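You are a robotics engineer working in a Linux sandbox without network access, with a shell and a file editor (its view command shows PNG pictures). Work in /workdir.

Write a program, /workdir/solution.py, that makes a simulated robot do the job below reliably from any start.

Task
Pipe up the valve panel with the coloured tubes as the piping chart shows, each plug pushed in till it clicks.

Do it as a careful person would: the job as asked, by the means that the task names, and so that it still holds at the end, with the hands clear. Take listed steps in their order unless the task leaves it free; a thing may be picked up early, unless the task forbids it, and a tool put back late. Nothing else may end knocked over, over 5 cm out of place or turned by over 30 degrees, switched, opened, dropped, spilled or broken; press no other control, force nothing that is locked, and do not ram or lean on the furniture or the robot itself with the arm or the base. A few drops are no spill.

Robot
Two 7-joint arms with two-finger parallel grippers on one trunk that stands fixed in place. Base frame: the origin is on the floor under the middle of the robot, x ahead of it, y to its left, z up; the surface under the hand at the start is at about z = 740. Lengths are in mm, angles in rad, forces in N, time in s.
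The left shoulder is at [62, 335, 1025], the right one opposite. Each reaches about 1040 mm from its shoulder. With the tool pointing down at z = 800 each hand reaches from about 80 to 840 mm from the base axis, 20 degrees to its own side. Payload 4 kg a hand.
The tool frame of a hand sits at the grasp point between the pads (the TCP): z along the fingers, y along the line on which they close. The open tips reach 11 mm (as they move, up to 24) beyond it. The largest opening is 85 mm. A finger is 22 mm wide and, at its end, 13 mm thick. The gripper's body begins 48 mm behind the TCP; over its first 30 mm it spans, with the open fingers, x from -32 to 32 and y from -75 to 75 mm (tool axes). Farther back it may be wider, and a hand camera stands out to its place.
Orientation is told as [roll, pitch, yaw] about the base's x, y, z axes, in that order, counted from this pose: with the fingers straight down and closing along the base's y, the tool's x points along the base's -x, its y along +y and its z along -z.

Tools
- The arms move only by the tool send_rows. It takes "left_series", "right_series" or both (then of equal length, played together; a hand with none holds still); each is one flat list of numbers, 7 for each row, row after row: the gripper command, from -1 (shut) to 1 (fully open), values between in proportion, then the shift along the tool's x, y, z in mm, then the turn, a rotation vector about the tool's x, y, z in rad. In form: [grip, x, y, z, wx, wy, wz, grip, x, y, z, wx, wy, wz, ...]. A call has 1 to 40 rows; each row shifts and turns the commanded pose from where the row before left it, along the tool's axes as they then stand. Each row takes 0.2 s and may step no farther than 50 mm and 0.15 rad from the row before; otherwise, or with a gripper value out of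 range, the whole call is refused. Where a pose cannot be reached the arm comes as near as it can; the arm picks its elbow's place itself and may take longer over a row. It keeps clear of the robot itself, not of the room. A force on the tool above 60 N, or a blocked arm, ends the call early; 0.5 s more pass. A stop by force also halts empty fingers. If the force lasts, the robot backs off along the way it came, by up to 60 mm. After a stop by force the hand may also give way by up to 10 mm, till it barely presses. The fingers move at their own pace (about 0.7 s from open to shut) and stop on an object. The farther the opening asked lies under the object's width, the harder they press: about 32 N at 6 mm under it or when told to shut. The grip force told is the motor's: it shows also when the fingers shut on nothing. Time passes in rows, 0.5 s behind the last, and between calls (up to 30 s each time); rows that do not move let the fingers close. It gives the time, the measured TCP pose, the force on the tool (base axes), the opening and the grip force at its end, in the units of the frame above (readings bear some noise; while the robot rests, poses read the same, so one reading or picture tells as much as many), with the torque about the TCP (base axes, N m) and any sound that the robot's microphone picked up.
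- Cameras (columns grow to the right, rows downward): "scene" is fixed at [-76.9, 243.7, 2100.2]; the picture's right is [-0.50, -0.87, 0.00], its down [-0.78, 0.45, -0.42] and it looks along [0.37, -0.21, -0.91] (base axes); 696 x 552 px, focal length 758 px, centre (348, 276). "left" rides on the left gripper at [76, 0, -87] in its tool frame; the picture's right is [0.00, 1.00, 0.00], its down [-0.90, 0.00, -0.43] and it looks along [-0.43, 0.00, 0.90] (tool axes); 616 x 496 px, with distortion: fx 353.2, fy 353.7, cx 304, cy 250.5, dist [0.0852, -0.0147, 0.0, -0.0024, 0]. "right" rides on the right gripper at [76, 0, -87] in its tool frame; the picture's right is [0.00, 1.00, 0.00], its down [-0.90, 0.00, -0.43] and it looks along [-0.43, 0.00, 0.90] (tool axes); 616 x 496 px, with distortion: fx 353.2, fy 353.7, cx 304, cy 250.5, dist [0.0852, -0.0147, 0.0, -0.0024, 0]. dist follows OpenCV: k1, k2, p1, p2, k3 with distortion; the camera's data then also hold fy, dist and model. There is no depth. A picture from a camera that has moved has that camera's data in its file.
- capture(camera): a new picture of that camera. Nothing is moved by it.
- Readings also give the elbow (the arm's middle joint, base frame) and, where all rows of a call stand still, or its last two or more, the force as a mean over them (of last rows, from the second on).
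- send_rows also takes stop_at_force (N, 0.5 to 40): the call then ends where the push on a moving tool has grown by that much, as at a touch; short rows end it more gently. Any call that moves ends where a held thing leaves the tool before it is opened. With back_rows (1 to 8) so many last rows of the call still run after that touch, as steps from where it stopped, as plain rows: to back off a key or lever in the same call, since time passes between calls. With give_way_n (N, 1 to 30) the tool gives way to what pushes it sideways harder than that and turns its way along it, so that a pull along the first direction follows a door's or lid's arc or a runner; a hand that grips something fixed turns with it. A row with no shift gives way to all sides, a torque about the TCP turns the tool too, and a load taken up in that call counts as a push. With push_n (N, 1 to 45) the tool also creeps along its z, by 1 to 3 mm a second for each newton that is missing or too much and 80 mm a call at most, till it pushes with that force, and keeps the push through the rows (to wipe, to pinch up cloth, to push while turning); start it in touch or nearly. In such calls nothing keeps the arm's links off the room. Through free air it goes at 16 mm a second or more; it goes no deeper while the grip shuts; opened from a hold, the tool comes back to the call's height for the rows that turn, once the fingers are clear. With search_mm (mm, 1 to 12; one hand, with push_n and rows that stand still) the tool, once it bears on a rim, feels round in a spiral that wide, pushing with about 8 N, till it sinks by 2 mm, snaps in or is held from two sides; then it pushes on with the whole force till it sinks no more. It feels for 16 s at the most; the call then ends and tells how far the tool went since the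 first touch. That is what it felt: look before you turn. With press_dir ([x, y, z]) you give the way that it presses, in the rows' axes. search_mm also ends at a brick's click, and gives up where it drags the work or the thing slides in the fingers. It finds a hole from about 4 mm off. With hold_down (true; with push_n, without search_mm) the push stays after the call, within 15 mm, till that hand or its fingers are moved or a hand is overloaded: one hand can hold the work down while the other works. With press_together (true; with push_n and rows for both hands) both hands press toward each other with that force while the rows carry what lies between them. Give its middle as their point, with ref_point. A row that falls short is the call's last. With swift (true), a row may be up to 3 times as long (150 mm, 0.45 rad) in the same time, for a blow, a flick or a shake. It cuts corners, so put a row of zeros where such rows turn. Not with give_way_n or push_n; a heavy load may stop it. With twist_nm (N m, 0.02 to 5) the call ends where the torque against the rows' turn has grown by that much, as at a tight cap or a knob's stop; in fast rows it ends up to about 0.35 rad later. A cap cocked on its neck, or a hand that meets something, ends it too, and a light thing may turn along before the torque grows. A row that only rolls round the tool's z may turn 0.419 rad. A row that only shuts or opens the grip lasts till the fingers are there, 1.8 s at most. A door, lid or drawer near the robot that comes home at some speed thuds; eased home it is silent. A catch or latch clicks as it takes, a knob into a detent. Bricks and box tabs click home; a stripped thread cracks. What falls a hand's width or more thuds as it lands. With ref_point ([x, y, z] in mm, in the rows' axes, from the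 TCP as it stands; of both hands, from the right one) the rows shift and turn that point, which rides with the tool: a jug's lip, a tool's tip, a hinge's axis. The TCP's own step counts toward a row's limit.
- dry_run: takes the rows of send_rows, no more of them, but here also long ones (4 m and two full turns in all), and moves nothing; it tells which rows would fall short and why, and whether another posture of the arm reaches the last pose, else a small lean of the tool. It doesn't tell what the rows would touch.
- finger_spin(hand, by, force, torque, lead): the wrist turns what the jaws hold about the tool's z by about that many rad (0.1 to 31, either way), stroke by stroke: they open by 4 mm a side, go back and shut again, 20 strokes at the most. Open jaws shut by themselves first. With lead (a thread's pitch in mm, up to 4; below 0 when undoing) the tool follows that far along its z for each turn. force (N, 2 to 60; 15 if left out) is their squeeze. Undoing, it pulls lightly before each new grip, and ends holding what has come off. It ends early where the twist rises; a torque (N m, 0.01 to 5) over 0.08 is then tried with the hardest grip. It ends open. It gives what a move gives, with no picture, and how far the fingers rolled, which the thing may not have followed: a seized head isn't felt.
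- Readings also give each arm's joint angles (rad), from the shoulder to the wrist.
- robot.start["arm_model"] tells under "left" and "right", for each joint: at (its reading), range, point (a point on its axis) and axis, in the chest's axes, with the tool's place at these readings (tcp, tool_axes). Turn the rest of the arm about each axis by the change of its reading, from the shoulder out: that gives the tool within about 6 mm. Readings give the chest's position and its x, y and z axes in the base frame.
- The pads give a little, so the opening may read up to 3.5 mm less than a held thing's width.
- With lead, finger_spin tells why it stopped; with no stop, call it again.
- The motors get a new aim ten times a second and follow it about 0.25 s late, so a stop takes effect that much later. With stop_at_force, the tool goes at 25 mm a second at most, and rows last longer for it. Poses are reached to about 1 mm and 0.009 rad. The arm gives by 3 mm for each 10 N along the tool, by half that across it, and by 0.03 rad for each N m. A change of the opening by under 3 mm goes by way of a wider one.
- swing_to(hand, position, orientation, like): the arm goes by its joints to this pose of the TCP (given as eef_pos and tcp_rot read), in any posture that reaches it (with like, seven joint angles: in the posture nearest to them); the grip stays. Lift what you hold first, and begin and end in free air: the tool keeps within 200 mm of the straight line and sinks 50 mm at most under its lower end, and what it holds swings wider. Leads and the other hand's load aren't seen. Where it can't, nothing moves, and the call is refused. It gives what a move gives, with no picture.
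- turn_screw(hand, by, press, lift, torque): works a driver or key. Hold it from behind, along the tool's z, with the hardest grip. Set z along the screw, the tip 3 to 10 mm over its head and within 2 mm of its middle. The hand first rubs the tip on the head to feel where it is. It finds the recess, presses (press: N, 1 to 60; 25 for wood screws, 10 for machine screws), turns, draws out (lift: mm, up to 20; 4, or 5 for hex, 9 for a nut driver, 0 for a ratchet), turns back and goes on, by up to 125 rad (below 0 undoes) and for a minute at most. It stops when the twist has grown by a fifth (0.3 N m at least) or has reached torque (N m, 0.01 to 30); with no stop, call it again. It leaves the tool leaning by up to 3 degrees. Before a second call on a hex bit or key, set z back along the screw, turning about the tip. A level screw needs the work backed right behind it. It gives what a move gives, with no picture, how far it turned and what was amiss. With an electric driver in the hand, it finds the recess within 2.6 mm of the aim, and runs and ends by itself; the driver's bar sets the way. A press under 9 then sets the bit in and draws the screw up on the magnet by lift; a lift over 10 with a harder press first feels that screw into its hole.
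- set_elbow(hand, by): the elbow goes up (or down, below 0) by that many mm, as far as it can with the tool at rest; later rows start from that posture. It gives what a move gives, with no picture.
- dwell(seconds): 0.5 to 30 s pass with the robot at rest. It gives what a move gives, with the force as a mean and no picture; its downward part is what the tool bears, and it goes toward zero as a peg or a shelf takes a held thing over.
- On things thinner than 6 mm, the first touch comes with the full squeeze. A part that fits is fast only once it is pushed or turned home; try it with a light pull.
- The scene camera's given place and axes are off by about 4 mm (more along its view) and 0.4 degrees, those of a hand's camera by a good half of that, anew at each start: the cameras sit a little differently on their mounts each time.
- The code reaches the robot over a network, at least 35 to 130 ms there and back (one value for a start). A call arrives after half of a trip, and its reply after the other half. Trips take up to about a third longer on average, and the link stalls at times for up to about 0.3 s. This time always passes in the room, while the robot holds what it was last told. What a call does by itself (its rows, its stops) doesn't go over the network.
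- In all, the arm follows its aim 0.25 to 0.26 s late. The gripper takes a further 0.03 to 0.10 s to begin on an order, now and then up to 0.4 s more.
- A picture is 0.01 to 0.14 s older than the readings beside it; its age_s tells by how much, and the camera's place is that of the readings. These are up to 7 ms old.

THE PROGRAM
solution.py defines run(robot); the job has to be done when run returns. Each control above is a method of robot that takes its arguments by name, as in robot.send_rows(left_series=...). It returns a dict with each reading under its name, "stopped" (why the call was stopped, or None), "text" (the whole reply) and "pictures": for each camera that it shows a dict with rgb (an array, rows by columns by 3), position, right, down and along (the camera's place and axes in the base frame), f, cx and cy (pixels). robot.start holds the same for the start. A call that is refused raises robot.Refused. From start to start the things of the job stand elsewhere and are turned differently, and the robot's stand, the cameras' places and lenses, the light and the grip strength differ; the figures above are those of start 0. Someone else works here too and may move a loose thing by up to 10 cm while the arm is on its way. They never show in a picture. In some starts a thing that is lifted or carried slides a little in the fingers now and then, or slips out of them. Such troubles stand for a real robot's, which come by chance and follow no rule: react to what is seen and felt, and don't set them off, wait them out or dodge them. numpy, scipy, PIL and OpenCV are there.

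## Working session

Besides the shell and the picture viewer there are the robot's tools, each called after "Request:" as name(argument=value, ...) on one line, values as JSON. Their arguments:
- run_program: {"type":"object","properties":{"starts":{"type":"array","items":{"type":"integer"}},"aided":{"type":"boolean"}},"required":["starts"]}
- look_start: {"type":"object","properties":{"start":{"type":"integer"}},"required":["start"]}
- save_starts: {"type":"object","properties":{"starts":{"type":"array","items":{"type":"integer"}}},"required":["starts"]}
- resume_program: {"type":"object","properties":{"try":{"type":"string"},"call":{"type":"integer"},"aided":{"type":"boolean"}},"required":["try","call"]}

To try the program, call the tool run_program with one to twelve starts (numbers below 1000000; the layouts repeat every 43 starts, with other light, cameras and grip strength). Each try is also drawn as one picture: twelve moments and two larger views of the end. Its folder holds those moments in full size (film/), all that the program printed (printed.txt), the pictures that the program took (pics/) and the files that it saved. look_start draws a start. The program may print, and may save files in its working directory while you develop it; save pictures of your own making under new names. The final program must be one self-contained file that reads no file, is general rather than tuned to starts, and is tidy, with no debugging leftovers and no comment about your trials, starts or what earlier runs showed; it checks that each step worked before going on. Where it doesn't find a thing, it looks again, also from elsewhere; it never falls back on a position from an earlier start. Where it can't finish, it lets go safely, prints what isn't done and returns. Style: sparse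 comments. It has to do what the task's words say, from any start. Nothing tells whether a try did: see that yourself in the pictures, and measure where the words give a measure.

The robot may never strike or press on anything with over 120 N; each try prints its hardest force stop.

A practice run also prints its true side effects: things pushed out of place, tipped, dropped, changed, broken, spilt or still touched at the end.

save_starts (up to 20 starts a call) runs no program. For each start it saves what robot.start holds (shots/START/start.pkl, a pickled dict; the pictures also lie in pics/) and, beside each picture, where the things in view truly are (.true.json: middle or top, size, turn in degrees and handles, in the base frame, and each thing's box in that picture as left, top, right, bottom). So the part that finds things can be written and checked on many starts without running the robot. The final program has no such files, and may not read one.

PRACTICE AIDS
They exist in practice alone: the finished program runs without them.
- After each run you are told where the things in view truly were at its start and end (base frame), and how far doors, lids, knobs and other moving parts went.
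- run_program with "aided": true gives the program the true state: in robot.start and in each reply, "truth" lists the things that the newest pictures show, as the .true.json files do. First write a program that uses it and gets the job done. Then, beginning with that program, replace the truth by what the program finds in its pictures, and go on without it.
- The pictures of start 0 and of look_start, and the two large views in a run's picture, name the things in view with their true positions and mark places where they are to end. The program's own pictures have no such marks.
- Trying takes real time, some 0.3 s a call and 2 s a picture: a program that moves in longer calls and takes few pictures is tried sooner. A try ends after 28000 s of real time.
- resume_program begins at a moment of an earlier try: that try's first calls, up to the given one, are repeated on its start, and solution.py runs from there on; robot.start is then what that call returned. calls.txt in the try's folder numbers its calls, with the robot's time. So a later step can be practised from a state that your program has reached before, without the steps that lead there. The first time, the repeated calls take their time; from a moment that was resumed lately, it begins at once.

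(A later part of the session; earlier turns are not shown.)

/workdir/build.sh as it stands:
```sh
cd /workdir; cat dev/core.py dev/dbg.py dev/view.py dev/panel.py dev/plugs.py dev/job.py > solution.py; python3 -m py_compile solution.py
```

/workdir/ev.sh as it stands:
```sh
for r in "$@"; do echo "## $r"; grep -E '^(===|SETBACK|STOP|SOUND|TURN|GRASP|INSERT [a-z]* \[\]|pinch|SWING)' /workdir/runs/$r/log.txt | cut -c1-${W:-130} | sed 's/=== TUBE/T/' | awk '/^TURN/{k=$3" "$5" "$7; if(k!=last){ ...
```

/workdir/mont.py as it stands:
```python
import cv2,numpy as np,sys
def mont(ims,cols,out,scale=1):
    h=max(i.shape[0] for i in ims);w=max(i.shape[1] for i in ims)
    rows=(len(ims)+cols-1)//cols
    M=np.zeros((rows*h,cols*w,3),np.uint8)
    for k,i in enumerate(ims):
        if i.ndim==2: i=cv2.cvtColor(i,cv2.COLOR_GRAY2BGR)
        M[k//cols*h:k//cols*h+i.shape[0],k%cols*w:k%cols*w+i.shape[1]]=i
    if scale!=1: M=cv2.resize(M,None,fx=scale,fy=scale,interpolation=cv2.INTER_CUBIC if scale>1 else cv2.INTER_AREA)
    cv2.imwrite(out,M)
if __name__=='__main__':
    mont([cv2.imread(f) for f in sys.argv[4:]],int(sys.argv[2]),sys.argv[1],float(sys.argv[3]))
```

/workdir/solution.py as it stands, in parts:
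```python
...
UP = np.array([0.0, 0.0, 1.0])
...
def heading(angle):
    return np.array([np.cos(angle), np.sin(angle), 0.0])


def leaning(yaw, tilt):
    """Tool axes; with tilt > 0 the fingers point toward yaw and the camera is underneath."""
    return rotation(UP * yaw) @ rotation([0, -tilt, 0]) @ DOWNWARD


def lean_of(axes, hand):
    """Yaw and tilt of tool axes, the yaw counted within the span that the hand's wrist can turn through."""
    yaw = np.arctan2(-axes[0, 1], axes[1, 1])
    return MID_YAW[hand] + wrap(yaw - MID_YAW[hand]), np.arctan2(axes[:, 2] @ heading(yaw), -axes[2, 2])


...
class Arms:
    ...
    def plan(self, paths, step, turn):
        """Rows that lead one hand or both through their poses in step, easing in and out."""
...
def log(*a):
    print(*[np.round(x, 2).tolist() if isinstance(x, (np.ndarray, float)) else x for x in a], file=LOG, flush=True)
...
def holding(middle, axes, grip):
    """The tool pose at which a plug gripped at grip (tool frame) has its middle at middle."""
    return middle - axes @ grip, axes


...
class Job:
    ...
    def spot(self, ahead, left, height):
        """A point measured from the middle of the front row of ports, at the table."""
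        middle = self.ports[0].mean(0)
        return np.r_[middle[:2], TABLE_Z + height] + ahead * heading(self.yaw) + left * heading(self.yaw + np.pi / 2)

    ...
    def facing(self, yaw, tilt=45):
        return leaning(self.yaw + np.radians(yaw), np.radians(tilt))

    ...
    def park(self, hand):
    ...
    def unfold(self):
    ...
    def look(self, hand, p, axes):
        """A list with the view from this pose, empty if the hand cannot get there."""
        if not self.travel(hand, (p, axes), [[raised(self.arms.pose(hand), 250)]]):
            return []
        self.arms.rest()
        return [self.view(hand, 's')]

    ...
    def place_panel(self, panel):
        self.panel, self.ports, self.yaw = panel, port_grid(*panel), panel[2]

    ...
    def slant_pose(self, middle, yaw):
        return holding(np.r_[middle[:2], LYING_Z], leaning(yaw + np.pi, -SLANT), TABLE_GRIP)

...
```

View /workdir/runs/039_start26/film.png

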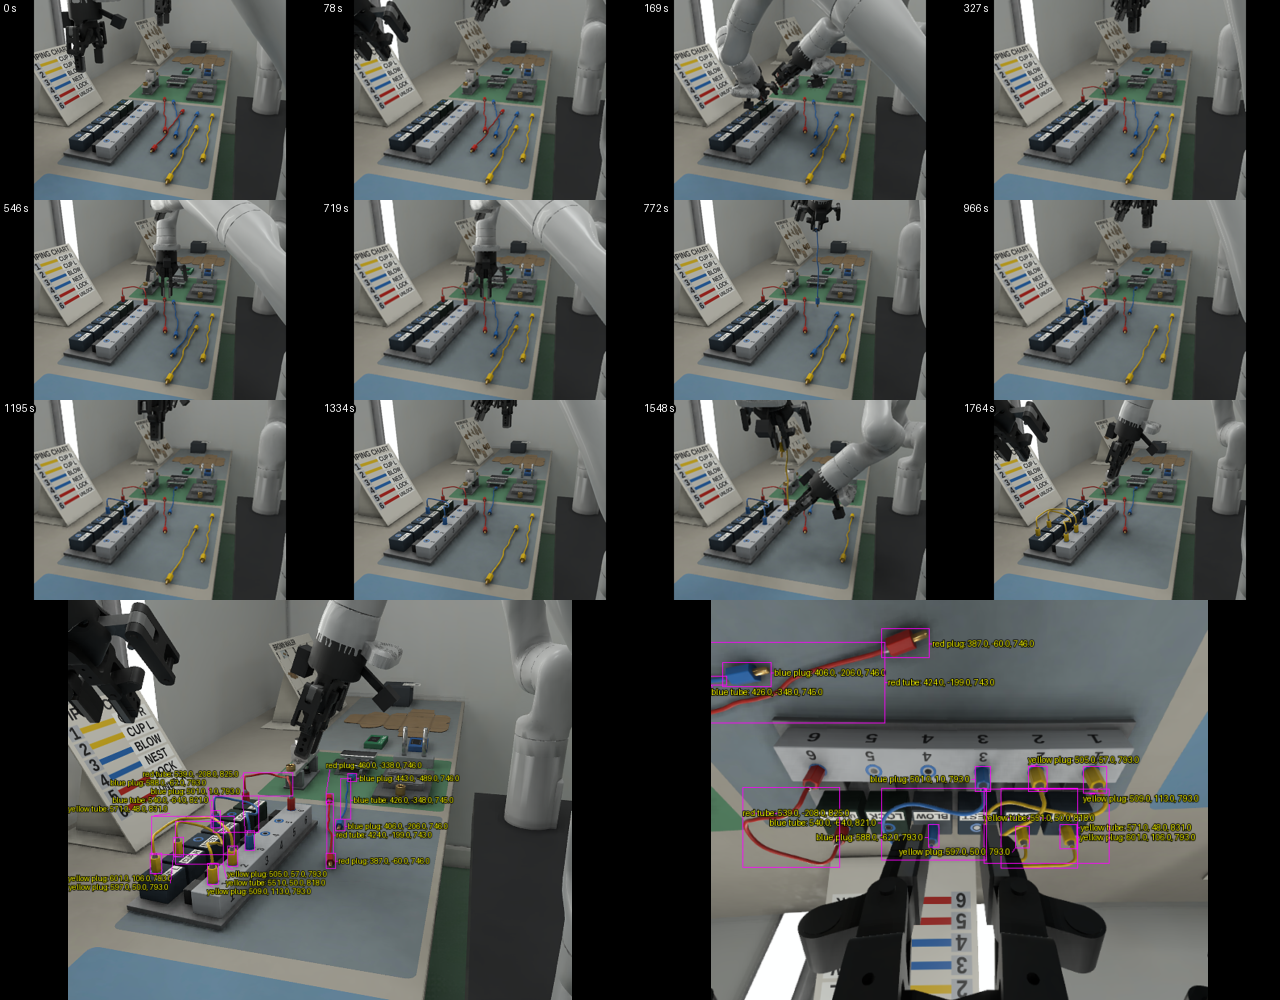

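```bash
cd /workdir; sh ev.sh 039_start26 039_start27 039_start28 039_start29 039_start30 039_start31 039_start15; grep -E '^(panel|plugs|===|NOREACH|SETBACK|pic c[0-9]*_left_[sp])' runs/039_start26/log.txt | cut -c1-170 | sed -n 1,110p
```

```text
## 039_start26
| T 6 red t84 | T 5 red t221 | 
SETBACK t249 the tube is no longer where it lay [13.4, 23.9]
SETBACK t291 the tube is no longer where it lay [13.6, 23.9]
SWING unwind left [-0.672, 0.374, -0.223, 1.595, -0.667, 1.471, -1.117]
SWING unwind right [-0.304, 0.047, -0.161, 1.796, 0.115, 0.876, 2.885]
SETBACK t345 the tube is no longer where it lay [13.4, 23.9]
pinch [434.63, -248.11, 746.5] 0.2 shift [-82.45, -1.39, -0.0]
pinch [430.63, -232.11, 746.5] 0.0 shift [-81.93, 9.39, -0.0]
SETBACK t454 the tube is no longer where it lay [14.0, 23.9]
SETBACK t497 the tube is no longer where it lay [14.1, 23.9]
SWING unwind left [-0.642, 0.367, -0.173, 1.602, -0.686, 1.48, -1.101]
SETBACK t546 the tube is no longer where it lay [14.0, 23.9]
pinch [428.63, -218.11, 746.5] 0.0 shift [-81.93, 9.39, -0.0]
pinch [432.63, -234.11, 746.5] 0.0 shift [-82.45, -1.39, -0.0]
pinch [436.63, -252.11, 746.5] 0.2 shift [-82.45, -1.39, -0.0]
SETBACK t678 no red tube can be picked up [13.9, 23.9]
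SETBACK t720 the tube is no longer where it lay [13.9, 23.9]
| T 3 blue t734 | 
SWING t762 left [0.874, 0.599, -0.12, 1.747, 1.854, -0.147, -1.614]
SETBACK t765 the tube cannot be held out [14.9, 23.9]
SWING t771 left [1.225, 0.436, 0.4, 1.578, 2.297, -0.531, -2.213]
SETBACK t772 the tube cannot be held out [14.9, 23.9]
SWING t778 left [1.225, 0.436, 0.4, 1.578, 2.297, -0.531, -2.213]
SETBACK t779 the tube cannot be held out [14.9, 23.9]
SWING t785 left [1.225, 0.436, 0.4, 1.578, 2.297, -0.531, -2.213]
SETBACK t786 the tube cannot be held out [14.9, 23.9]
SWING t792 left [1.225, 0.436, 0.4, 1.578, 2.297, -0.531, -2.213]
SOUND t794 heard: thud
SWING t796 left [1.262, 0.34, 0.452, 1.618, 2.368, -0.579, -2.262]
| T 4 blue t945 | 
SETBACK t998 no blue tube can be picked up [13.6, 23.9]
SETBACK t1066 no blue tube can be picked up [13.7, 23.9]
SETBACK t1133 no blue tube can be picked up [13.6, 23.9]
SETBACK t1200 no blue tube can be picked up [13.6, 23.9]
SETBACK t1267 no blue tube can be picked up [13.6, 23.9]
SETBACK t1332 no blue tube can be picked up [13.9, 23.9]
SETBACK t1400 no blue tube can be picked up [13.5, 23.9]
SETBACK t1468 no blue tube can be picked up [13.7, 23.9]
| T 1 yellow t1482 | T 2 yellow t1619 | 
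## 039_start27
| T 6 red t81 | T 5 red t206 | T 3 blue t338 | T 4 blue t472 | T 1 yellow t606 | T 2 yellow t738 | 
## 039_start28
| T 6 red t99 | T 5 red t242 | T 3 blue t384 | T 4 blue t532 | T 1 yellow t671 | T 2 yellow t825 | 
SWING unwind left [-0.644, 0.368, -0.182, 1.595, -0.679, 1.478, -1.107]

## 039_start29
| T 6 red t76 | 
pinch [464.72, 240.39, 746.5] 2.9 shift [-50.0, 20.0, 0.0]
| T 5 red t251 | T 3 blue t393 | T 4 blue t522 | 
INSERT left []
| T 1 yellow t690 | T 2 yellow t828 | 
## 039_start30
| T 6 red t82 | T 5 red t207 | T 3 blue t334 | T 4 blue t485 | T 1 yellow t618 | T 2 yellow t747 | 
## 039_start31
| T 6 red t82 | T 5 red t215 | T 3 blue t345 | 
STOP t371 stopped in row 8 (left hand): the held thing left the tool; the commanded pose is now the measured one
SETBACK t371 the left hand has no plug [0.0, 23.6]
| T 4 blue t524 | T 1 yellow t665 | T 2 yellow t798 | 
## 039_start15
SOUND JOG 32.0 [-6.59, 5.11, -18.12] [22.97, 154.4, 80.4] 45.1 [0.1, 0.1, -1.14]
STOP t119 stopped in row 4 (left hand): the held thing left the tool; the commanded pose is now the measured one
SOUND LOWER [0.18, -0.1, -0.07] [31.94, 149.37, 79.0]
SOUND JOG 19.06 [-3.23, 0.9, -19.14] [8.7, 150.8, 83.7] 44.1 [-0.02, 0.03, -0.98]
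SOUND LOWER [-9.88, 6.13, -0.22] [7.85, 153.69, 57.8]
SWING unwind left [-0.635, 0.367, -0.171, 1.597, -0.682, 1.482, -1.107]
| T 6 red t305 | T 5 red t438 | T 3 blue t579 | T 4 blue t715 | T 1 yellow t860 | T 2 yellow t997 | 
pic c001_left_s
pic c002_left_s
pic c003_left_s
pic c004_left_s
pic c005_left_s
panel [544.49, -29.74, -0.08] [2.36, 0.32, -1.0, 0.05, 0.26, 0.04] [0.77, 2.1, -1.25, -0.15, -0.04, -0.19] [5, 4]
pic c010_left_s
=== TUBE 6 red t84
pic c011_left_s
pic c012_left_s
plugs [0.0, 1.0, 391, 60, 84] [0.09, 0.0, 387, -60, 108] [0.09, 1.0, 362, -228, 264]
pic c013_left_p
=== TUBE 5 red t221
pic c032_left_s
pic c033_left_s
plugs [0.0, 0.0, 387, -60, 104]
NOREACH left [392.0, -79.0, 765.0] [-76.0, -45.0] left hand would fall short: row 7, 8, 9, 10, 11, 12 (row 7: joint 6 at its end (1 is at the shoulder); short by 7.0 mm a
pic c034_left_s
pic c035_left_s
plugs [0.0, 0.0, 386, -59, 104] [inf, 0.0, 458, -339, 284]
NOREACH left [391.0, -78.0, 765.0] [-76.0, -45.0] left hand would fall short: row 7, 8, 9, 10, 11, 12 (row 7: joint 6 at its end (1 is at the shoulder); short by 15.0 mm 
NOREACH left [395.0, -100.0, 766.0] [-75.0, -29.0] left hand would fall short: row 8, 9 (row 8: joint 6 at its end (1 is at the shoulder); short by 27.0 mm and 0.227 rad;
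NOREACH left [401.0, -120.0, 766.0] [-75.0, -29.0] left hand would fall short: row 7, 8, 9, 10, 11, 12 (row 7: joint 6 at its end (1 is at the shoulder); short by 7.0 mm 
pic c036_left_p
SETBACK t249 the tube is no longer where it lay [13.4, 23.9]
NOREACH left [480.0, 330.0, 1080.0] [-80.0, 45.0] left hand would fall short: row 3, 4 (row 3: joint 6 at its end (1 is at the shoulder); short by 33.0 mm and 0.0 rad; an
pic c038_left_s
pic c039_left_s
plugs [0.0, 0.0, 387, -61, 104]
NOREACH left [392.0, -80.0, 765.0] [-76.0, -45.0] left hand would fall short: row 7, 8, 9, 10, 11, 12 (row 7: joint 6 at its end (1 is at the shoulder); short by 8.0 mm a
pic c040_left_s
pic c041_left_s
plugs [0.0, 0.0, 387, -61, 104] [inf, 0.0, 460, -342, 284]
NOREACH left [392.0, -80.0, 765.0] [-76.0, -45.0] left hand would fall short: row 7, 8, 9, 10, 11, 12 (row 7: joint 6 at its end (1 is at the shoulder); short by 16.0 mm 
NOREACH left [397.0, -102.0, 766.0] [-75.0, -29.0] left hand would fall short: row 8, 9, 10 (row 8: joint 6 at its end (1 is at the shoulder); short by 23.0 mm and 0.209 
NOREACH left [401.0, -122.0, 766.0] [-75.0, -29.0] left hand would fall short: row 7, 8, 9, 10, 11, 12 (row 7: joint 6 at its end (1 is at the shoulder); short by 8.0 mm 
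pic c042_left_p
SETBACK t291 the tube is no longer where it lay [13.6, 23.9]
NOREACH left [480.0, 330.0, 1080.0] [-80.0, 45.0] left hand would fall short: row 2, 3, 4, 5 (row 2: joint 4, 6 at its end (1 is at the shoulder); short by 12.0 mm and 0.
NOREACH left [480.0, 330.0, 1080.0] [-80.0, 45.0] left hand would fall short: row 3 (row 3: joint 4, 6 at its end (1 is at the shoulder); short by 54.0 mm and 0.017 rad; 
pic c044_left_s
pic c045_left_s
plugs [0.0, 0.0, 387, -62, 104]
NOREACH left [392.0, -81.0, 765.0] [-76.0, -45.0] left hand would fall short: row 7, 8, 9, 10, 11, 12 (row 7: joint 6 at its end (1 is at the shoulder); short by 10.0 mm 
pic c046_left_s
pic c047_left_s
plugs [0.0, 0.0, 388, -58, 104] [inf, 0.0, 459, -337, 284]
NOREACH left [393.0, -77.0, 765.0] [-76.0, -45.0] left hand would fall short: row 7, 8, 9, 10, 11, 12 (row 7: joint 6 at its end (1 is at the shoulder); short by 18.0 mm 
NOREACH left [397.0, -98.0, 766.0] [-75.0, -29.0] left hand would fall short: row 8, 9 (row 8: joint 6 at its end (1 is at the shoulder); short by 25.0 mm and 0.192 rad; 
NOREACH left [401.0, -118.0, 766.0] [-75.0, -29.0] left hand would fall short: row 8, 9, 10, 11, 12 (row 8: joint 6 at its end (1 is at the shoulder); short by 36.0 mm an
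pic c048_left_p
SETBACK t345 the tube is no longer where it lay [13.4, 23.9]
NOREACH left [480.0, 330.0, 1080.0] [-80.0, 45.0] left hand would fall short: row 3, 4 (row 3: joint 6 at its end (1 is at the shoulder); short by 26.0 mm and 0.0 rad; an
pic c050_left_s
pic c051_left_s
plugs [0.0, 0.0, 388, -61, 104]
NOREACH left [393.0, -80.0, 765.0] [-76.0, -45.0] left hand would fall short: row 7, 8, 9, 10, 11, 12 (row 7: joint 6 at its end (1 is at the shoulder); short by 9.0 mm a
pic c052_left_s
pic c053_left_s
plugs [0.0, 0.0, 387, -61, 104] [inf, 0.0, 459, -341, 284]
NOREACH left [392.0, -80.0, 765.0] [-76.0, -45.0] left hand would fall short: row 7, 8, 9, 10, 11, 12 (row 7: joint 6 at its end (1 is at the shoulder); short by 18.0 mm 
NOREACH left [397.0, -102.0, 766.0] [-75.0, -29.0] left hand would fall short: row 8, 9 (row 8: joint 6 at its end (1 is at the shoulder); short by 25.0 mm and 0.209 rad;
NOREACH left [401.0, -122.0, 766.0] [-75.0, -29.0] left hand would fall short: row 7, 8, 9, 10, 11, 12 (row 7: joint 6 at its end (1 is at the shoulder); short by 9.0 mm 
NOREACH left [406.0, -166.0, 767.0] [-68.0, -15.0] left hand would fall short: row 9, 10 (row 9: the arm would meet the other arm; short by 10.0 mm and 0.052 rad; another
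pic c054_left_p
pic c055_left_s
pic c056_left_s
plugs [0.0, 0.0, 386, -59, 104] [inf, 0.0, 458, -339, 284]
NOREACH left [391.0, -78.0, 765.0] [-76.0, -45.0] left hand would fall short: row 7, 8, 9, 10, 11, 12 (row 7: joint 6 at its end (1 is at the shoulder); short by 17.0 mm 
NOREACH left [395.0, -100.0, 766.0] [-75.0, -29.0] left hand would fall short: row 8, 9 (row 8: joint 6 at its end (1 is at the shoulder); short by 25.0 mm and 0.192 rad;
NOREACH left [399.0, -120.0, 766.0] [-75.0, -29.0] left hand would fall short: row 8, 9, 10, 11, 12 (row 8: joint 6 at its end (1 is at the shoulder); short by 36.0 mm an
NOREACH left [406.0, -166.0, 767.0] [-68.0, -15.0] left hand would fall short: row 9, 10 (row 9: joint 4, 6 at its end (1 is at the shoulder); short by 15.0 mm and 0.087 
pic c057_left_p
pic c058_left_s
pic c059_left_s
plugs [0.0, 0.0, 388, -59, 104] [inf, 0.0, 460, -339, 284]
NOREACH left [393.0, -78.0, 765.0] [-76.0, -45.0] left hand would fall short: row 7, 8, 9, 10, 11, 12 (row 7: joint 6 at its end (1 is at the shoulder); short by 18.0 mm 
NOREACH left [397.0, -100.0, 766.0] [-75.0, -29.0] left hand would fall short: row 8, 9 (row 8: joint 6 at its end (1 is at the shoulder); short by 27.0 mm and 0.227 rad;
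NOREACH left [401.0, -120.0, 766.0] [-75.0, -29.0] left hand would fall short: row 7, 8, 9, 10, 11, 12 (row 7: joint 6 at its end (1 is at the shoulder); short by 5.0 mm 
NOREACH left [406.0, -166.0, 767.0] [-68.0, -15.0] left hand would fall short: row 9, 10, 11 (row 9: joint 4, 6 at its end (1 is at the shoulder); short by 15.0 mm and 0.
pic c060_left_p
SETBACK t454 the tube is no longer where it lay [14.0, 23.9]
NOREACH left [480.0, 330.0, 1080.0] [-80.0, 45.0] left hand would fall short: row 3, 4 (row 3: joint 6 at its end (1 is at the shoulder); short by 26.0 mm and 0.0 rad; an
pic c062_left_s
pic c063_left_s
plugs [0.0, 0.0, 387, -61, 104]
NOREACH left [392.0, -80.0, 765.0] [-76.0, -45.0] left hand would fall short: row 7, 8, 9, 10, 11, 12 (row 7: joint 6 at its end (1 is at the shoulder); short by 9.0 mm a
pic c064_left_s
pic c065_left_s
plugs [0.0, 0.0, 386, -59, 104]
NOREACH left [391.0, -78.0, 765.0] [-76.0, -45.0] left hand would fall short: row 7, 8, 9, 10, 11, 12 (row 7: joint 6 at its end (1 is at the shoulder); short by 17.0 mm 
NOREACH left [397.0, -100.0, 766.0] [-75.0, -29.0] left hand would fall short: row 8, 9, 10 (row 8: joint 6 at its end (1 is at the shoulder); short by 27.0 mm and 0.227 
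NOREACH left [401.0, -120.0, 766.0] [-75.0, -29.0] left hand would fall short: row 7, 8, 9, 10, 11, 12 (row 7: joint 6 at its end (1 is at the shoulder); short by 5.0 mm 
NOREACH left [406.0, -166.0, 767.0] [-68.0, -15.0] left hand would fall short: row 9, 10, 11 (row 9: joint 4, 6 at its end (1 is at the shoulder); short by 16.0 mm and 0.
pic c066_left_p
SETBACK t497 the tube is no longer where it lay [14.1, 23.9]
NOREACH left [480.0, 330.0, 1080.0] [-80.0, 45.0] left hand would fall short: row 4 (row 4: joint 4, 6 at its end (1 is at the shoulder); short by 16.0 mm and 0.0 rad; an
pic c068_left_s
pic c069_left_s
plugs [0.0, 0.0, 386, -61, 104]
NOREACH left [391.0, -80.0, 765.0] [-76.0, -45.0] left hand would fall short: row 7, 8, 9, 10, 11, 12 (row 7: joint 6 at its end (1 is at the shoulder); short by 9.0 mm a
pic c070_left_s
pic c071_left_s
plugs [0.0, 0.0, 386, -60, 104] [inf, 0.0, 458, -340, 284]
NOREACH left [391.0, -79.0, 765.0] [-76.0, -45.0] left hand would fall short: row 7, 8, 9, 10, 11, 12 (row 7: joint 6 at its end (1 is at the shoulder); short by 17.0 mm 
NOREACH left [395.0, -100.0, 766.0] [-75.0, -29.0] left hand would fall short: row 8, 9 (row 8: joint 6 at its end (1 is at the shoulder); short by 20.0 mm and 0.157 rad;
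NOREACH left [399.0, -120.0, 766.0] [-75.0, -29.0] left hand would fall short: row 7, 8, 9, 10, 11, 12 (row 7: joint 6 at its end (1 is at the shoulder); short by 5.0 mm 
pic c072_left_p
SETBACK t546 the tube is no longer where it lay [14.0, 23.9]
NOREACH left [480.0, 330.0, 1080.0] [-80.0, 45.0] left hand would fall short: row 2, 3, 4 (row 2: joint 4, 6 at its end (1 is at the shoulder); short by 12.0 mm and 0.0 r
```

```bash
cd /workdir && grep -v '^pic' runs/039_start26/log.txt | awk '/^  t[0-9]/{t=substr($1,2)+0} t>=742&&t<=812' | sed 's/ F \[[^]]*\]//' | cut -c1-260
```

```text
  t743.1 l [352.1, -14.0, 1090.0] [-185, 0] o 23.8 q [0.4, 0.4, -0.8, 1.3, 0.3, 1.5, -1.1] ez 1408
  t744.2 l [352.5, -13.7, 1089.6] [-185, 0] o 23.8 q [0.4, 0.4, -0.8, 1.3, 0.3, 1.5, -1.1] ez 1408
plugs [0.0, 0.0, 345, -38, 100] [0.0, 0.0, 416, -318, 292] [0.0, 0.0, 303, -221, 264] [0.16, 0.0, 329, 68, 84]
NOREACH left [349.0, -58.0, 765.0] [-80.0, -45.0] left hand would fall short: row 8, 9, 10 (row 8: joint 6 at its end (1 is at the shoulder); short by 28.0 mm and 0.244 rad; another posture of the arm
  t750.3 l [390.1, -258.5, 834.1] [-248, -45] o 23.8 q [0.5, 1.0, -0.8, 1.8, 2.2, 0.4, -1.7] ez 1269
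  t751.4 l [389.9, -258.4, 834.1] [-248, -45] o 23.8 q [0.5, 1.0, -0.8, 1.8, 2.2, 0.4, -1.7] ez 1269
close [416.01, -315.49, 746.5] -71.06 [0.9, 0.78] cost 0.0 
  t753.8 l [409.9, -297.4, 777.9] [-251, -45] o 23.8 q [0.5, 1.1, -0.8, 1.6, 2.3, 0.4, -1.6] ez 1206
  t755.9 l [410.4, -295.7, 764.7] [-251, -45] o 23.8 q [0.5, 1.2, -0.8, 1.6, 2.4, 0.4, -1.7] ez 1192 stopped in row 6 (left hand): the force on the tool changed by as much as was asked; the commanded pose now lies on the row's line, as far along as the tool go
touch -0.11
  t756.7 l [411.1, -296.3, 765.3] [-251, -45] o 23.8 q [0.5, 1.2, -0.8, 1.6, 2.3, 0.4, -1.7] ez 1192
  t757.7 l [411.1, -296.3, 765.4] [-251, -45] o 14.9 q [0.5, 1.2, -0.8, 1.6, 2.3, 0.4, -1.7] ez 1192
  t761.9 l [395.4, -253.7, 935.3] [-251, -45] o 14.9 q [0.9, 0.6, -0.1, 1.7, 1.9, -0.1, -1.6] ez 1373
NOREACH left [404.0, 113.0, 1064.0] [-85.0, 33.0] left hand would fall short: row 6, 7, 8, 9, 10, 11, 12, 13, 14 (row 6: joint 6, 7 at its end (1 is at the shoulder); short by 22.0 mm and 0.157 rad; a
NOREACH left [404.0, 113.0, 1064.0] [-85.0, 33.0] left hand would fall short: row 6, 7, 8, 9, 10, 11, 12, 13, 14 (row 6: joint 6, 7 at its end (1 is at the shoulder); short by 24.0 mm and 0.175 rad; a
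NOREACH left [404.0, 113.0, 1064.0] [-85.0, 33.0] left hand would fall short: row 6, 7, 8, 9, 10, 11, 12, 13, 14 (row 6: joint 6, 7 at its end (1 is at the shoulder); short by 25.0 mm and 0.192 rad; a
NOREACH left [404.0, 113.0, 1064.0] [-85.0, 33.0] left hand would fall short: row 6, 7, 8, 9, 10, 11, 12, 13, 14 (row 6: joint 7 at its end (1 is at the shoulder); short by 11.0 mm and 0.087 rad; anot
SWING t762 left [0.874, 0.599, -0.12, 1.747, 1.854, -0.147, -1.614]
  t765.1 l [396.0, -253.1, 1060.0] [-251, -45] o 14.9 q [1.2, 0.4, 0.4, 1.6, 2.3, -0.5, -2.2] ez 1406
SETBACK t765 the tube cannot be held out [14.9, 23.9]
  t766.0 r [499.4, -420.0, 1079.5] [-20, 25] o 23.9 q [-0.3, 0.0, -0.1, 1.8, 0.1, 0.9, 2.9] ez 1446
  t768.1 r [482.4, -415.1, 1120.0] [-20, 25] o 23.9 q [-0.3, -0.0, -0.1, 1.7, 0.1, 1.0, 2.9] ez 1445
  t770.1 r [499.4, -419.4, 1080.0] [-20, 25] o 23.9 q [-0.3, 0.0, -0.1, 1.8, 0.1, 0.9, 2.9] ez 1444
  t771.1 l [395.4, -253.5, 1061.2] [-251, -45] o 14.9 q [1.2, 0.4, 0.4, 1.6, 2.3, -0.5, -2.2] ez 1406
NOREACH left [415.0, 139.0, 1064.0] [-95.0, 33.0] left hand would fall short: row 5, 6, 7, 8, 9, 10, 11, 12, 13 (row 5: the arm would meet the robot's body; short by 33.0 mm and 0.262 rad; another pos
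SWING t771 left [1.225, 0.436, 0.4, 1.578, 2.297, -0.531, -2.213]
  t772.0 l [395.5, -253.4, 1061.2] [-251, -45] o 14.9 q [1.2, 0.4, 0.4, 1.6, 2.3, -0.5, -2.2] ez 1406
SETBACK t772 the tube cannot be held out [14.9, 23.9]
  t773.0 r [499.3, -419.4, 1080.1] [-20, 25] o 23.9 q [-0.3, 0.0, -0.1, 1.8, 0.1, 0.9, 2.9] ez 1445
  t775.1 r [481.9, -413.2, 1121.0] [-20, 25] o 23.9 q [-0.3, -0.0, -0.1, 1.7, 0.1, 1.0, 2.9] ez 1446
  t777.1 r [499.2, -418.0, 1077.5] [-20, 25] o 23.9 q [-0.3, 0.0, -0.1, 1.8, 0.1, 0.9, 2.9] ez 1446
  t778.0 l [395.5, -253.4, 1061.2] [-251, -45] o 14.9 q [1.2, 0.4, 0.4, 1.6, 2.3, -0.5, -2.2] ez 1406
NOREACH left [404.0, 113.0, 1064.0] [-85.0, 33.0] left hand would fall short: row 5, 6, 7, 8, 9, 10, 11, 12, 13, 14 (row 5: the arm would meet the robot's body; short by 29.0 mm and 0.244 rad; another
SWING t778 left [1.225, 0.436, 0.4, 1.578, 2.297, -0.531, -2.213]
  t779.0 l [395.5, -253.4, 1061.2] [-251, -45] o 14.9 q [1.2, 0.4, 0.4, 1.6, 2.3, -0.5, -2.2] ez 1406
SETBACK t779 the tube cannot be held out [14.9, 23.9]
  t780.0 r [499.4, -418.7, 1080.4] [-20, 25] o 23.9 q [-0.3, 0.0, -0.1, 1.8, 0.1, 0.9, 2.9] ez 1446
  t782.0 r [479.9, -412.5, 1120.6] [-20, 25] o 23.9 q [-0.3, -0.0, -0.1, 1.7, 0.1, 1.0, 2.9] ez 1446
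  t784.0 r [500.7, -420.2, 1080.6] [-20, 25] o 23.9 q [-0.3, 0.1, -0.1, 1.8, 0.1, 0.9, 2.9] ez 1445
  t784.9 l [395.5, -253.4, 1061.2] [-251, -45] o 14.9 q [1.2, 0.4, 0.4, 1.6, 2.3, -0.5, -2.2] ez 1406
NOREACH left [415.0, 139.0, 1064.0] [-95.0, 33.0] left hand would fall short: row 5, 6, 7, 8, 9, 10, 11, 12, 13 (row 5: the arm would meet the robot's body; short by 33.0 mm and 0.262 rad; another pos
SWING t785 left [1.225, 0.436, 0.4, 1.578, 2.297, -0.531, -2.213]
  t786.1 l [395.5, -253.4, 1061.2] [-251, -45] o 14.9 q [1.2, 0.4, 0.4, 1.6, 2.3, -0.5, -2.2] ez 1406
SETBACK t786 the tube cannot be held out [14.9, 23.9]
  t787.1 r [500.6, -420.2, 1080.6] [-20, 25] o 23.9 q [-0.3, 0.1, -0.1, 1.8, 0.1, 0.9, 2.9] ez 1445
  t789.1 r [483.9, -414.2, 1120.9] [-20, 25] o 23.9 q [-0.3, -0.0, -0.1, 1.7, 0.1, 1.0, 2.9] ez 1447
  t791.1 r [501.9, -419.8, 1079.0] [-20, 25] o 23.9 q [-0.3, 0.0, -0.1, 1.8, 0.1, 0.9, 2.9] ez 1443
  t792.0 l [395.5, -253.5, 1061.2] [-251, -45] o 14.9 q [1.2, 0.4, 0.4, 1.6, 2.3, -0.5, -2.2] ez 1406
NOREACH left [400.0, -76.0, 1010.0] [-95.0, 10.0] left hand would fall short: row 5, 6, 7, 8, 9, 10, 11, 12, 13 (row 5: the arm would meet the robot's body; short by 23.0 mm and 0.349 rad; another pos
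SWING t792 left [1.225, 0.436, 0.4, 1.578, 2.297, -0.531, -2.213]
  t793.0 l [395.5, -253.5, 1061.2] [-251, -45] o 14.9 q [1.2, 0.4, 0.4, 1.6, 2.3, -0.5, -2.2] ez 1406
SOUND t794 heard: thud
  t794.1 l [395.4, -253.5, 1061.3] [-251, -45] o 23.6 q [1.2, 0.4, 0.4, 1.6, 2.3, -0.5, -2.2] ez 1406 heard: thud
  t796.1 l [384.4, -222.0, 1091.7] [-251, -45] o 23.6 q [1.3, 0.3, 0.5, 1.6, 2.4, -0.6, -2.3] ez 1421
NOREACH left [480.0, 330.0, 1080.0] [-80.0, 45.0] left hand would fall short: row 7, 8, 9, 10, 11, 12, 13, 14 (row 7: joint 6, 7 at its end (1 is at the shoulder); short by 18.0 mm and 0.122 rad; anot
NOREACH left [480.0, 330.0, 1080.0] [-80.0, 45.0] left hand would fall short: row 10, 11, 12, 13, 14, 15, 16 (row 10: joint 6, 7 at its end (1 is at the shoulder); short by 19.0 mm and 0.157 rad; anot
NOREACH left [480.0, 330.0, 1080.0] [-80.0, 45.0] left hand would fall short: row 7, 8, 9, 10, 11, 12, 13, 14 (row 7: joint 6, 7 at its end (1 is at the shoulder); short by 18.0 mm and 0.122 rad; anot
SWING t796 left [1.262, 0.34, 0.452, 1.618, 2.368, -0.579, -2.262]
  t797.3 l [384.7, -222.0, 1091.4] [-251, -45] o 23.6 q [1.3, 0.3, 0.5, 1.6, 2.4, -0.6, -2.3] ez 1418
  t808.7 l [480.2, 328.9, 1079.4] [-80, 45] o 23.6 q [-0.6, 0.4, -0.2, 1.6, -0.7, 1.5, -1.1] ez 1417
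```

```bash
cd /workdir && cat show.py; ls *.py; ls shots | head -50 | tr '\n' ' '; python3 - <<'E'
import pickle,glob
for f in sorted(glob.glob('/workdir/start0/*'))+sorted(glob.glob('/workdir/*.pkl'))+sorted(glob.glob('/workdir/runs/00[0-3]*/*model*')): print(f)
E
```

```text
import pickle,sys,glob,cv2
from mont import mont
d=sys.argv[1]; ims=[]
for a in sys.argv[4:]:
    fs=sorted(glob.glob(f'runs/{d}/c{int(a):03d}_*.pkl' if a.isdigit() else f'runs/{d}/c*_{a}.pkl'))
    for f in fs:
        im=list(pickle.load(open(f,'rb'))['pictures'].values())[0]['rgb'][...,::-1].copy()
        cv2.putText(im,f.split('/')[-1][:-4],(4,16),0,.55,(0,255,255),1); ims.append(im)
mont(ims,int(sys.argv[2]),'v/a.png',float(sys.argv[3]))
cam.py
ed.py
fallback_022.py
fallback_038.py
final.py
gb.py
gb2.py
hb.py
hb2.py
hb3.py
hb4.py
hs.py
kin.py
lib0.py
mont.py
moved.py
off.py
prof.py
show.py
solution.py
t1.py
t10.py
t11.py
t12.py
t13.py
t14.py
t15.py
t16.py
t17.py
t2.py
t3.py
t4.py
t5.py
t6.py
t7.py
t8.py
t9.py
xs.py
0 1 10 11 12 13 14 15 16 17 18 19 2 20 21 22 23 24 25 26 27 28 29 3 30 31 4 5 6 7 8 9 /workdir/start0/pics
/workdir/runs/003_start0/arm_model.pkl
```

```bash
cd /workdir && python3 show.py 039_start26 3 0.75 34 35 36 54 57 60; grep -v '^pic' runs/039_start26/log.txt | awk '/^  t[0-9]/{t=substr($1,2)+0} (t>=375&&t<=400)||(t>=240&&t<=250)' | cut -c1-200; cat kin.py
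```

```text
  t240.3 l [339.8, -143.6, 1090.7] [-184, 0] F [0.37, 0.01, 0.0] o 23.7 q [1.0, 0.6, -0.1, 0.9, 0.1, 1.7, -1.0] ez 1374
plugs [0.0, 0.0, 386, -59, 104] [inf, 0.0, 458, -339, 284]
NOREACH left [391.0, -78.0, 765.0] [-76.0, -45.0] left hand would fall short: row 7, 8, 9, 10, 11, 12 (row 7: joint 6 at its end (1 is at the shoulder); short by 15.0 mm and 0.192 rad; no clear postur
NOREACH left [395.0, -100.0, 766.0] [-75.0, -29.0] left hand would fall short: row 8, 9 (row 8: joint 6 at its end (1 is at the shoulder); short by 27.0 mm and 0.227 rad; another posture of the arm re
NOREACH left [401.0, -120.0, 766.0] [-75.0, -29.0] left hand would fall short: row 7, 8, 9, 10, 11, 12 (row 7: joint 6 at its end (1 is at the shoulder); short by 7.0 mm and 0.087 rad; another posture
  t248.3 l [414.5, -179.5, 835.6] [-75, -14] F [0.3, 0.5, 0.0] o 13.4 q [1.1, 1.2, 0.3, 0.6, -0.2, 1.6, -2.7] ez 1193
  t249.4 l [414.3, -178.0, 836.4] [-75, -14] F [-0.2, 0.0, -0.21] o 13.4 q [1.1, 1.2, 0.3, 0.6, -0.2, 1.6, -2.7] ez 1194
SETBACK t249 the tube is no longer where it lay [13.4, 23.9]
  t376.6 l [341.5, -142.7, 1089.6] [-185, 0] F [1.0, -0.2, 0.2] o 23.6 q [0.8, 0.7, -0.6, 0.9, 0.4, 1.7, -1.2] ez 1360
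  t377.6 l [341.5, -142.5, 1090.1] [-185, 0] F [-0.25, 0.0, 0.02] o 23.6 q [0.8, 0.7, -0.6, 0.9, 0.4, 1.7, -1.2] ez 1360
plugs [0.0, 0.0, 387, -61, 104] [inf, 0.0, 459, -341, 284]
NOREACH left [392.0, -80.0, 765.0] [-76.0, -45.0] left hand would fall short: row 7, 8, 9, 10, 11, 12 (row 7: joint 6 at its end (1 is at the shoulder); short by 18.0 mm and 0.227 rad; no clear postur
NOREACH left [397.0, -102.0, 766.0] [-75.0, -29.0] left hand would fall short: row 8, 9 (row 8: joint 6 at its end (1 is at the shoulder); short by 25.0 mm and 0.209 rad; another posture of the arm re
NOREACH left [401.0, -122.0, 766.0] [-75.0, -29.0] left hand would fall short: row 7, 8, 9, 10, 11, 12 (row 7: joint 6 at its end (1 is at the shoulder); short by 9.0 mm and 0.105 rad; another posture
NOREACH left [406.0, -166.0, 767.0] [-68.0, -15.0] left hand would fall short: row 9, 10 (row 9: the arm would meet the other arm; short by 10.0 mm and 0.052 rad; another posture of the arm reaches th
  t385.1 l [417.7, -217.2, 835.6] [-255, -6] F [0.1, 0.7, 0.4] o 13.8 q [0.9, 1.0, -0.6, 1.2, 0.9, 1.1, -0.3] ez 1259
  t386.1 l [417.7, -217.0, 835.9] [-255, -6] F [-0.1, 0.04, 0.17] o 13.8 q [0.9, 1.0, -0.6, 1.2, 0.9, 1.1, -0.3] ez 1260
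  t388.8 l [430.3, -259.9, 780.2] [-255, -6] F [0.3, 0.4, 1.2] o 13.8 q [0.9, 1.1, -0.6, 1.0, 1.0, 1.1, -0.3] ez 1199
  t390.5 l [428.5, -259.4, 769.4] [-255, -6] F [-0.8, -0.6, 1.1] o 13.8 q [0.9, 1.2, -0.6, 1.0, 1.0, 1.1, -0.3] ez 1194 stopped in row 6 (left hand): the force on the tool changed by as much as was as
touch 3.45
  t391.7 l [428.4, -259.3, 769.4] [-255, -6] F [-0.4, -1.2, 1.4] o 13.8 q [0.9, 1.2, -0.6, 1.0, 1.0, 1.1, -0.3] ez 1194 stopped in row 3 (left hand): the force on the tool changed by as much as was as
touch 3.45
  t392.9 l [428.3, -259.2, 769.4] [-255, -6] F [0.0, -0.1, 0.7] o 13.8 q [0.9, 1.2, -0.6, 1.0, 1.0, 1.1, -0.3] ez 1194 stopped in row 3 (left hand): the force on the tool changed by as much as was ask
touch 3.45
  t393.7 l [428.4, -259.7, 770.4] [-255, -6] F [-0.3, -0.1, -0.4] o 13.8 q [0.9, 1.2, -0.6, 1.0, 1.0, 1.1, -0.3] ez 1196
  t394.6 l [428.4, -259.7, 770.5] [-255, -6] F [-0.18, -0.17, -0.19] o 0.2 q [0.9, 1.2, -0.6, 1.0, 1.0, 1.1, -0.3] ez 1196
pinch [434.63, -248.11, 746.5] 0.2 shift [-82.45, -1.39, -0.0]
  t398.4 l [346.8, -260.8, 773.0] [-255, -6] F [-0.6, 0.3, 0.3] o 0.2 q [1.0, 1.1, -0.5, 1.2, 1.0, 1.1, -0.5] ez 1222
  t399.3 l [346.8, -260.6, 772.8] [-255, -7] F [0.28, 0.03, 0.11] o 14.0 q [1.0, 1.1, -0.5, 1.2, 1.0, 1.1, -0.5] ez 1222
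def skew(a): return np.array([[0,-a[2],a[1]],[a[2],0,-a[0]],[-a[1],a[0],0]])
def wrap(a): return (a+np.pi)%(2*np.pi)-np.pi
def rz(a):
    c,s,o=np.cos(a),np.sin(a),np.zeros_like(a); return np.moveaxis(np.array([[c,-s,o],[s,c,o],[o,o,o+1]]),(0,1),(-2,-1))
def ry(a):
    c,s,o=np.cos(a),np.sin(a),np.zeros_like(a); return np.moveaxis(np.array([[c,o,s],[o,o+1,o],[-s,o,c]]),(0,1),(-2,-1))
class Kin:
    SW=np.radians(np.arange(-60,61,6.))
    def __init__(s,m,chest):
        s.at=np.array(m['at']); s.lo,s.hi=np.array(m['range']).T
        s.pt=np.array(m['point'])+chest; s.ax=np.array([unit(a) for a in m['axis']])
        s.tcp=np.array(m['tcp'])+chest; s.R=np.array(m['tool_axes']).T
        s.K=[skew(a) for a in s.ax]; s.K2=[k@k for k in s.K]
        t,s.R0,P,A=s.fk(np.zeros(7))
        s.sign=np.sign([A[i,2-i%2] for i in range(7)])
        s.S=np.r_[P[0,:2],P[1,2]]; s.L1=P[3,2]-P[1,2]; s.L2=P[5,2]-P[3,2]; s.L3=t[2]-P[5,2]
    def fk(s,q):
        R=np.eye(3); t=np.zeros(3); P=np.zeros((7,3)); A=np.zeros((7,3))
        for i in range(7):
            P[i]=R@s.pt[i]+t; A[i]=R@s.ax[i]; d=q[i]-s.at[i]
            R=R@(np.eye(3)+np.sin(d)*s.K[i]+(1-np.cos(d))*s.K2[i]); t=P[i]-R@s.pt[i]
        return R@s.tcp+t,R@s.R0 if False else R@s.R,P,A
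    def postures(s,p,R):
        w=p-R[:,2]*s.L3-s.S; d=np.linalg.norm(w); n=len(s.SW)
        c4=(d*d-s.L1**2-s.L2**2)/(2*s.L1*s.L2)
        if abs(c4)>.985: return np.zeros((2*n,7)),np.full(2*n,np.inf)
        u=w/d; v=unit(UP-u*u[2]); al=(d*d+s.L1**2-s.L2**2)/(2*d)
        E=u*al+np.sqrt(s.L1**2-al*al)*(np.outer(np.cos(s.SW),v)+np.outer(np.sin(s.SW),np.cross(u,v)))
        q1=np.arctan2(E[:,1],E[:,0]); q2=np.arccos(E[:,2]/s.L1)
        M=rz(q1)@ry(q2); f=np.einsum('nji,nj->ni',M,w-E)
        q3=np.arctan2(f[:,1],f[:,0]); q4=np.full(n,np.arccos(c4))
        W=np.swapaxes(M@rz(q3)@ry(q4),1,2)@R@s.R0.T
        q5=np.arctan2(W[:,1,2],W[:,0,2]); q6=np.arccos(W[:,2,2].clip(-1,1)); q7=np.arctan2(W[:,2,1],-W[:,2,0])
        Q=wrap(np.vstack([np.c_[q1,q2,q3,q4,q5,q6,q7],np.c_[q1,q2,q3,q4,q5+np.pi,-q6,q7+np.pi]])*s.sign)
        m=np.minimum(Q-s.lo,s.hi-Q).min(1)
        cost=np.tile(s.SW**2,2)+8*np.maximum(0,.4-m)**2+8*np.maximum(0,.35-abs(Q[:,5]))**2
        return Q,np.where(m>.06,cost,np.inf)
    def track(s,poses,q0=None):
        Qs=[];back=[]
        for i,(p,R) in enumerate(poses):
            Q,c=s.postures(p,R)
            if i==0: tot=c if q0 is None else np.where(abs(Q-q0).max(1)<.9,((Q-q0)**2).sum(1),np.inf)
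            else:
                D=Q[:,None]-Qs[-1][None]
                T=np.where(abs(D).max(2)<.9,(D**2).sum(2),np.inf)+tot
                back.append(T.argmin(1)); tot=T.min(1)+c*(1 if i==len(poses)-1 else .2)
            Qs.append(Q)
        k=tot.argmin(); cost=tot[k]
        if not np.isfinite(cost): return None,cost
        path=[Qs[-1][k]]
        for Q,b in zip(Qs[-2::-1],back[::-1]): k=b[k]; path.append(Q[k])
        return path[::-1],cost
def between(a,b,v=60,w=.25):
    dv=lg(a[1].T@b[1]); n=int(max(1,np.ceil(np.linalg.norm(b[0]-a[0])/v),np.ceil(np.linalg.norm(dv)/w)))
    return [(a[0]+(b[0]-a[0])*i/n,a[1]@rv(dv*i/n)) for i in range(1,n+1)]
def leaning(az,tilt):
    "tool pointing to azimuth az, tilt>0: camera under, tilt<0: camera on top; az is the direction opposite the camera"
    return rz(np.array(az))@ry(np.array(-tilt))@R0
def hop(b,K,h,poses,q0='now',every=2):
    q=np.array(b.last[h+'_joint angles']) if q0=='now' else None
    path,c=K[h].track([b.cmd[h]]+poses if q is not None else poses,q)
    print('hop cost',c)
    if q is not None: path=path[1:]
    for i,((p,R),qq) in enumerate(zip(poses,path)):
        if i==len(poses)-1 or i%every==every-1: b.swing(h,p,R,qq)
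def sweep(p0,az0,t0,p1,az1,t1):
    n=int(max(2,abs(az1-az0)/.25,abs(t1-t0)/.25,np.linalg.norm(p1-p0)/60))
    return [(p0+(p1-p0)*i/n,leaning(az0+(az1-az0)*i/n,t0+(t1-t0)*i/n)) for i in range(1,n+1)]
def follow(b,h,poses,v=40,w=.12,dry=False):
    rows=[];cur=b.cmd[h]
    for P in poses: rows+=b.rows(*cur,*P,b.g[h],v,w); cur=P
    if dry:
        rows=[];cur=b.cmd[h]
        for P in poses: rows+=b.rows(*cur,*P,b.g[h],1e3,3); cur=P
        r=b.r.dry_run(**{h+'_series':[float(x) for r in rows for x in r]}); print('DRY',{k:v for k,v in r.items()}); return
    b.send(h,rows); b.cmd[h]=cur; b.show(h)
```

View /workdir/v/a.png

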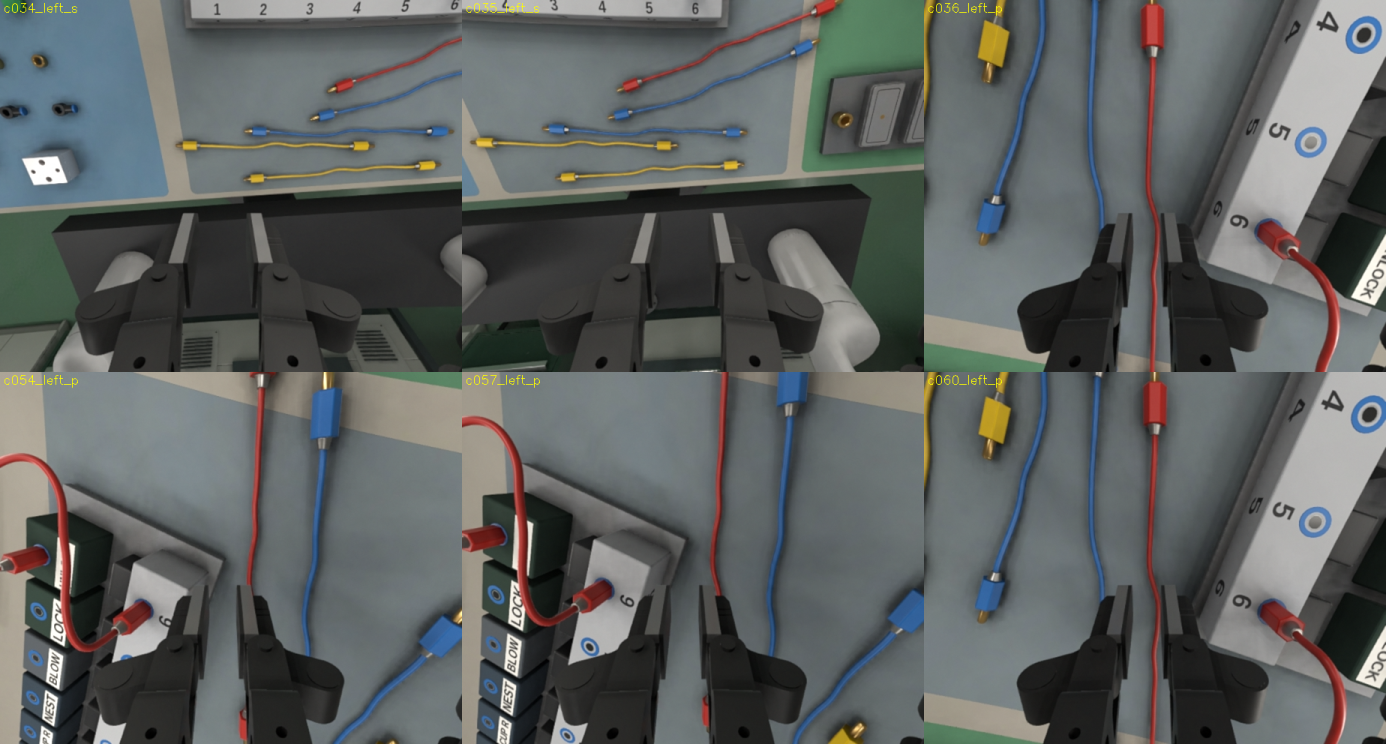

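```bash
cd /workdir && cat > dev/zone.py <<'E'

def run(robot):
    job = Job(robot); arms = job.arms
    job.unfold()
    job.place_panel(np.array([544.5, -29.7, -0.08]))
    def ok(hand, path):
        for s in (1, 1.4, 2):
            series = arms.plan({hand: path}, 90 * s, 0.35 * s)
            if len(series[hand + '_series']) <= 280: break
        try:
            return 'every row is in reach' in robot.dry_run(**series)['text']
        except robot.Refused as e:
            print('refused', str(e)[:100]); return False
    job.look('left', job.spot(-148, 0, 350), job.facing(-180, 0))
    over = np.array([404., 113, 1064]), leaning(np.radians(-85), np.radians(33))
    ys = (380, 300, 200, 100, 40, -20, -80, -140, -220, -320)
    for deg in (90, 135, 180, -135, -90, -45, 0, 45):
        yaw = np.radians(deg)
        log('left yaw', deg, ys)
        for x in (260, 330, 400, 480, 560):
            line = ''
            for y in ys:
                p, axes = pose = job.slant_pose(np.array([x, y, 0.]), yaw)
                above = p + 70 * UP - 45 * heading(yaw)
                path = [(above + 100 * UP, axes), (above, axes), pose]
                c = '.'
                if ok('left', path):
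                    path += [(p + 60 * UP, axes), (p + 170 * UP - 45 * heading(yaw), axes)]
                    top = np.r_[job.spot(-150, 0.4 * (path[-1][0] - job.spot(0, 0, 0))[1], 330)]
                    turn = max(lean_of(axes, 'left')[0], -np.pi)
                    c = 'C' if any(ok('left', path + [(top, leaning(turn, lean)), over]) for lean in (0, -0.3, 0.3)) else 'p'
                line += c + ' '
            log(x, line)
    job.park('left')
    ys = (200, 100, 20, -60, -140, -220, -320, -420)
    for deg in (90, 135, 180, -135, -90, -45, 0, 45):
        yaw = np.radians(deg)
        log('right yaw', deg, ys)
        for x in (260, 330, 400, 480, 560):
            line = ''
            for y in ys:
                axes = leaning(yaw + np.pi, -0.25)
                p, axes = pose = holding(np.array([x, y, 740.5]), axes, [-11, 0, 23.5])
                above = p + 70 * UP - 45 * heading(yaw)
                line += ('P ' if ok('right', [(above + 100 * UP, axes), (above, axes), pose]) else '. ')
            log(x, line)
E
sh build.sh; cat dev/zone.py >> solution.py
```

```text
(no output)
```

Request:
run_program(starts=[26])

```text
start 26: the program ran to its end; ended at 127 s after 966 calls; force stops 0; side effects: none; picture: runs/040_start26/film.png
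truly, at the start (base frame, mm): yellow tube middle [248.0, -71.0, 743.0]; yellow plug middle [248.0, 73.0, 746.0], turned -108.0 degrees; yellow plug middle [249.0, -214.0, 746.0], turned -121.0 degrees; yellow tube middle [304.0, 39.0, 743.0]; yellow plug middle [316.0, 182.0, 746.0], turned -112.0 degrees; yellow plug middle [292.0, -104.0, 746.0], turned -126.0 degrees; blue tube middle [373.0, -180.0, 743.0]; blue plug middle [347.0, -40.0, 746.0], turned 11.0 degrees; blue plug middle [417.0, -316.0, 746.0], turned -72.0 degrees; blue tube middle [316.0, -76.0, 743.0]; blue plug middle [331.0, 67.0, 746.0], turned -95.0 degrees; blue plug middle [305.0, -219.0, 746.0], turned -57.0 degrees; red tube middle [424.0, -199.0, 743.0]; red plug middle [387.0, -60.0, 746.0], turned -87.0 degrees; red plug middle [460.0, -338.0, 746.0], turned -107.0 degrees; red tube middle [377.0, -84.0, 744.0]
truly, at the end (base frame, mm): yellow tube middle [248.0, -71.0, 743.0]; yellow plug middle [248.0, 73.0, 746.0], turned -108.0 degrees; yellow plug middle [249.0, -214.0, 746.0], turned -121.0 degrees; yellow tube middle [304.0, 39.0, 743.0]; yellow plug middle [316.0, 182.0, 746.0], turned -112.0 degrees; yellow plug middle [292.0, -104.0, 746.0], turned -126.0 degrees; blue tube middle [373.0, -180.0, 743.0]; blue plug middle [347.0, -40.0, 746.0], turned 11.0 degrees; blue plug middle [417.0, -316.0, 746.0], turned -72.0 degrees; blue tube middle [316.0, -76.0, 743.0]; blue plug middle [331.0, 67.0, 746.0], turned -95.0 degrees; blue plug middle [305.0, -219.0, 746.0], turned -57.0 degrees; red tube middle [424.0, -199.0, 743.0]; red plug middle [387.0, -60.0, 746.0], turned -87.0 degrees; red plug middle [460.0, -338.0, 746.0], turned -107.0 degrees; red tube middle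 [377.0, -84.0, 744.0]
```

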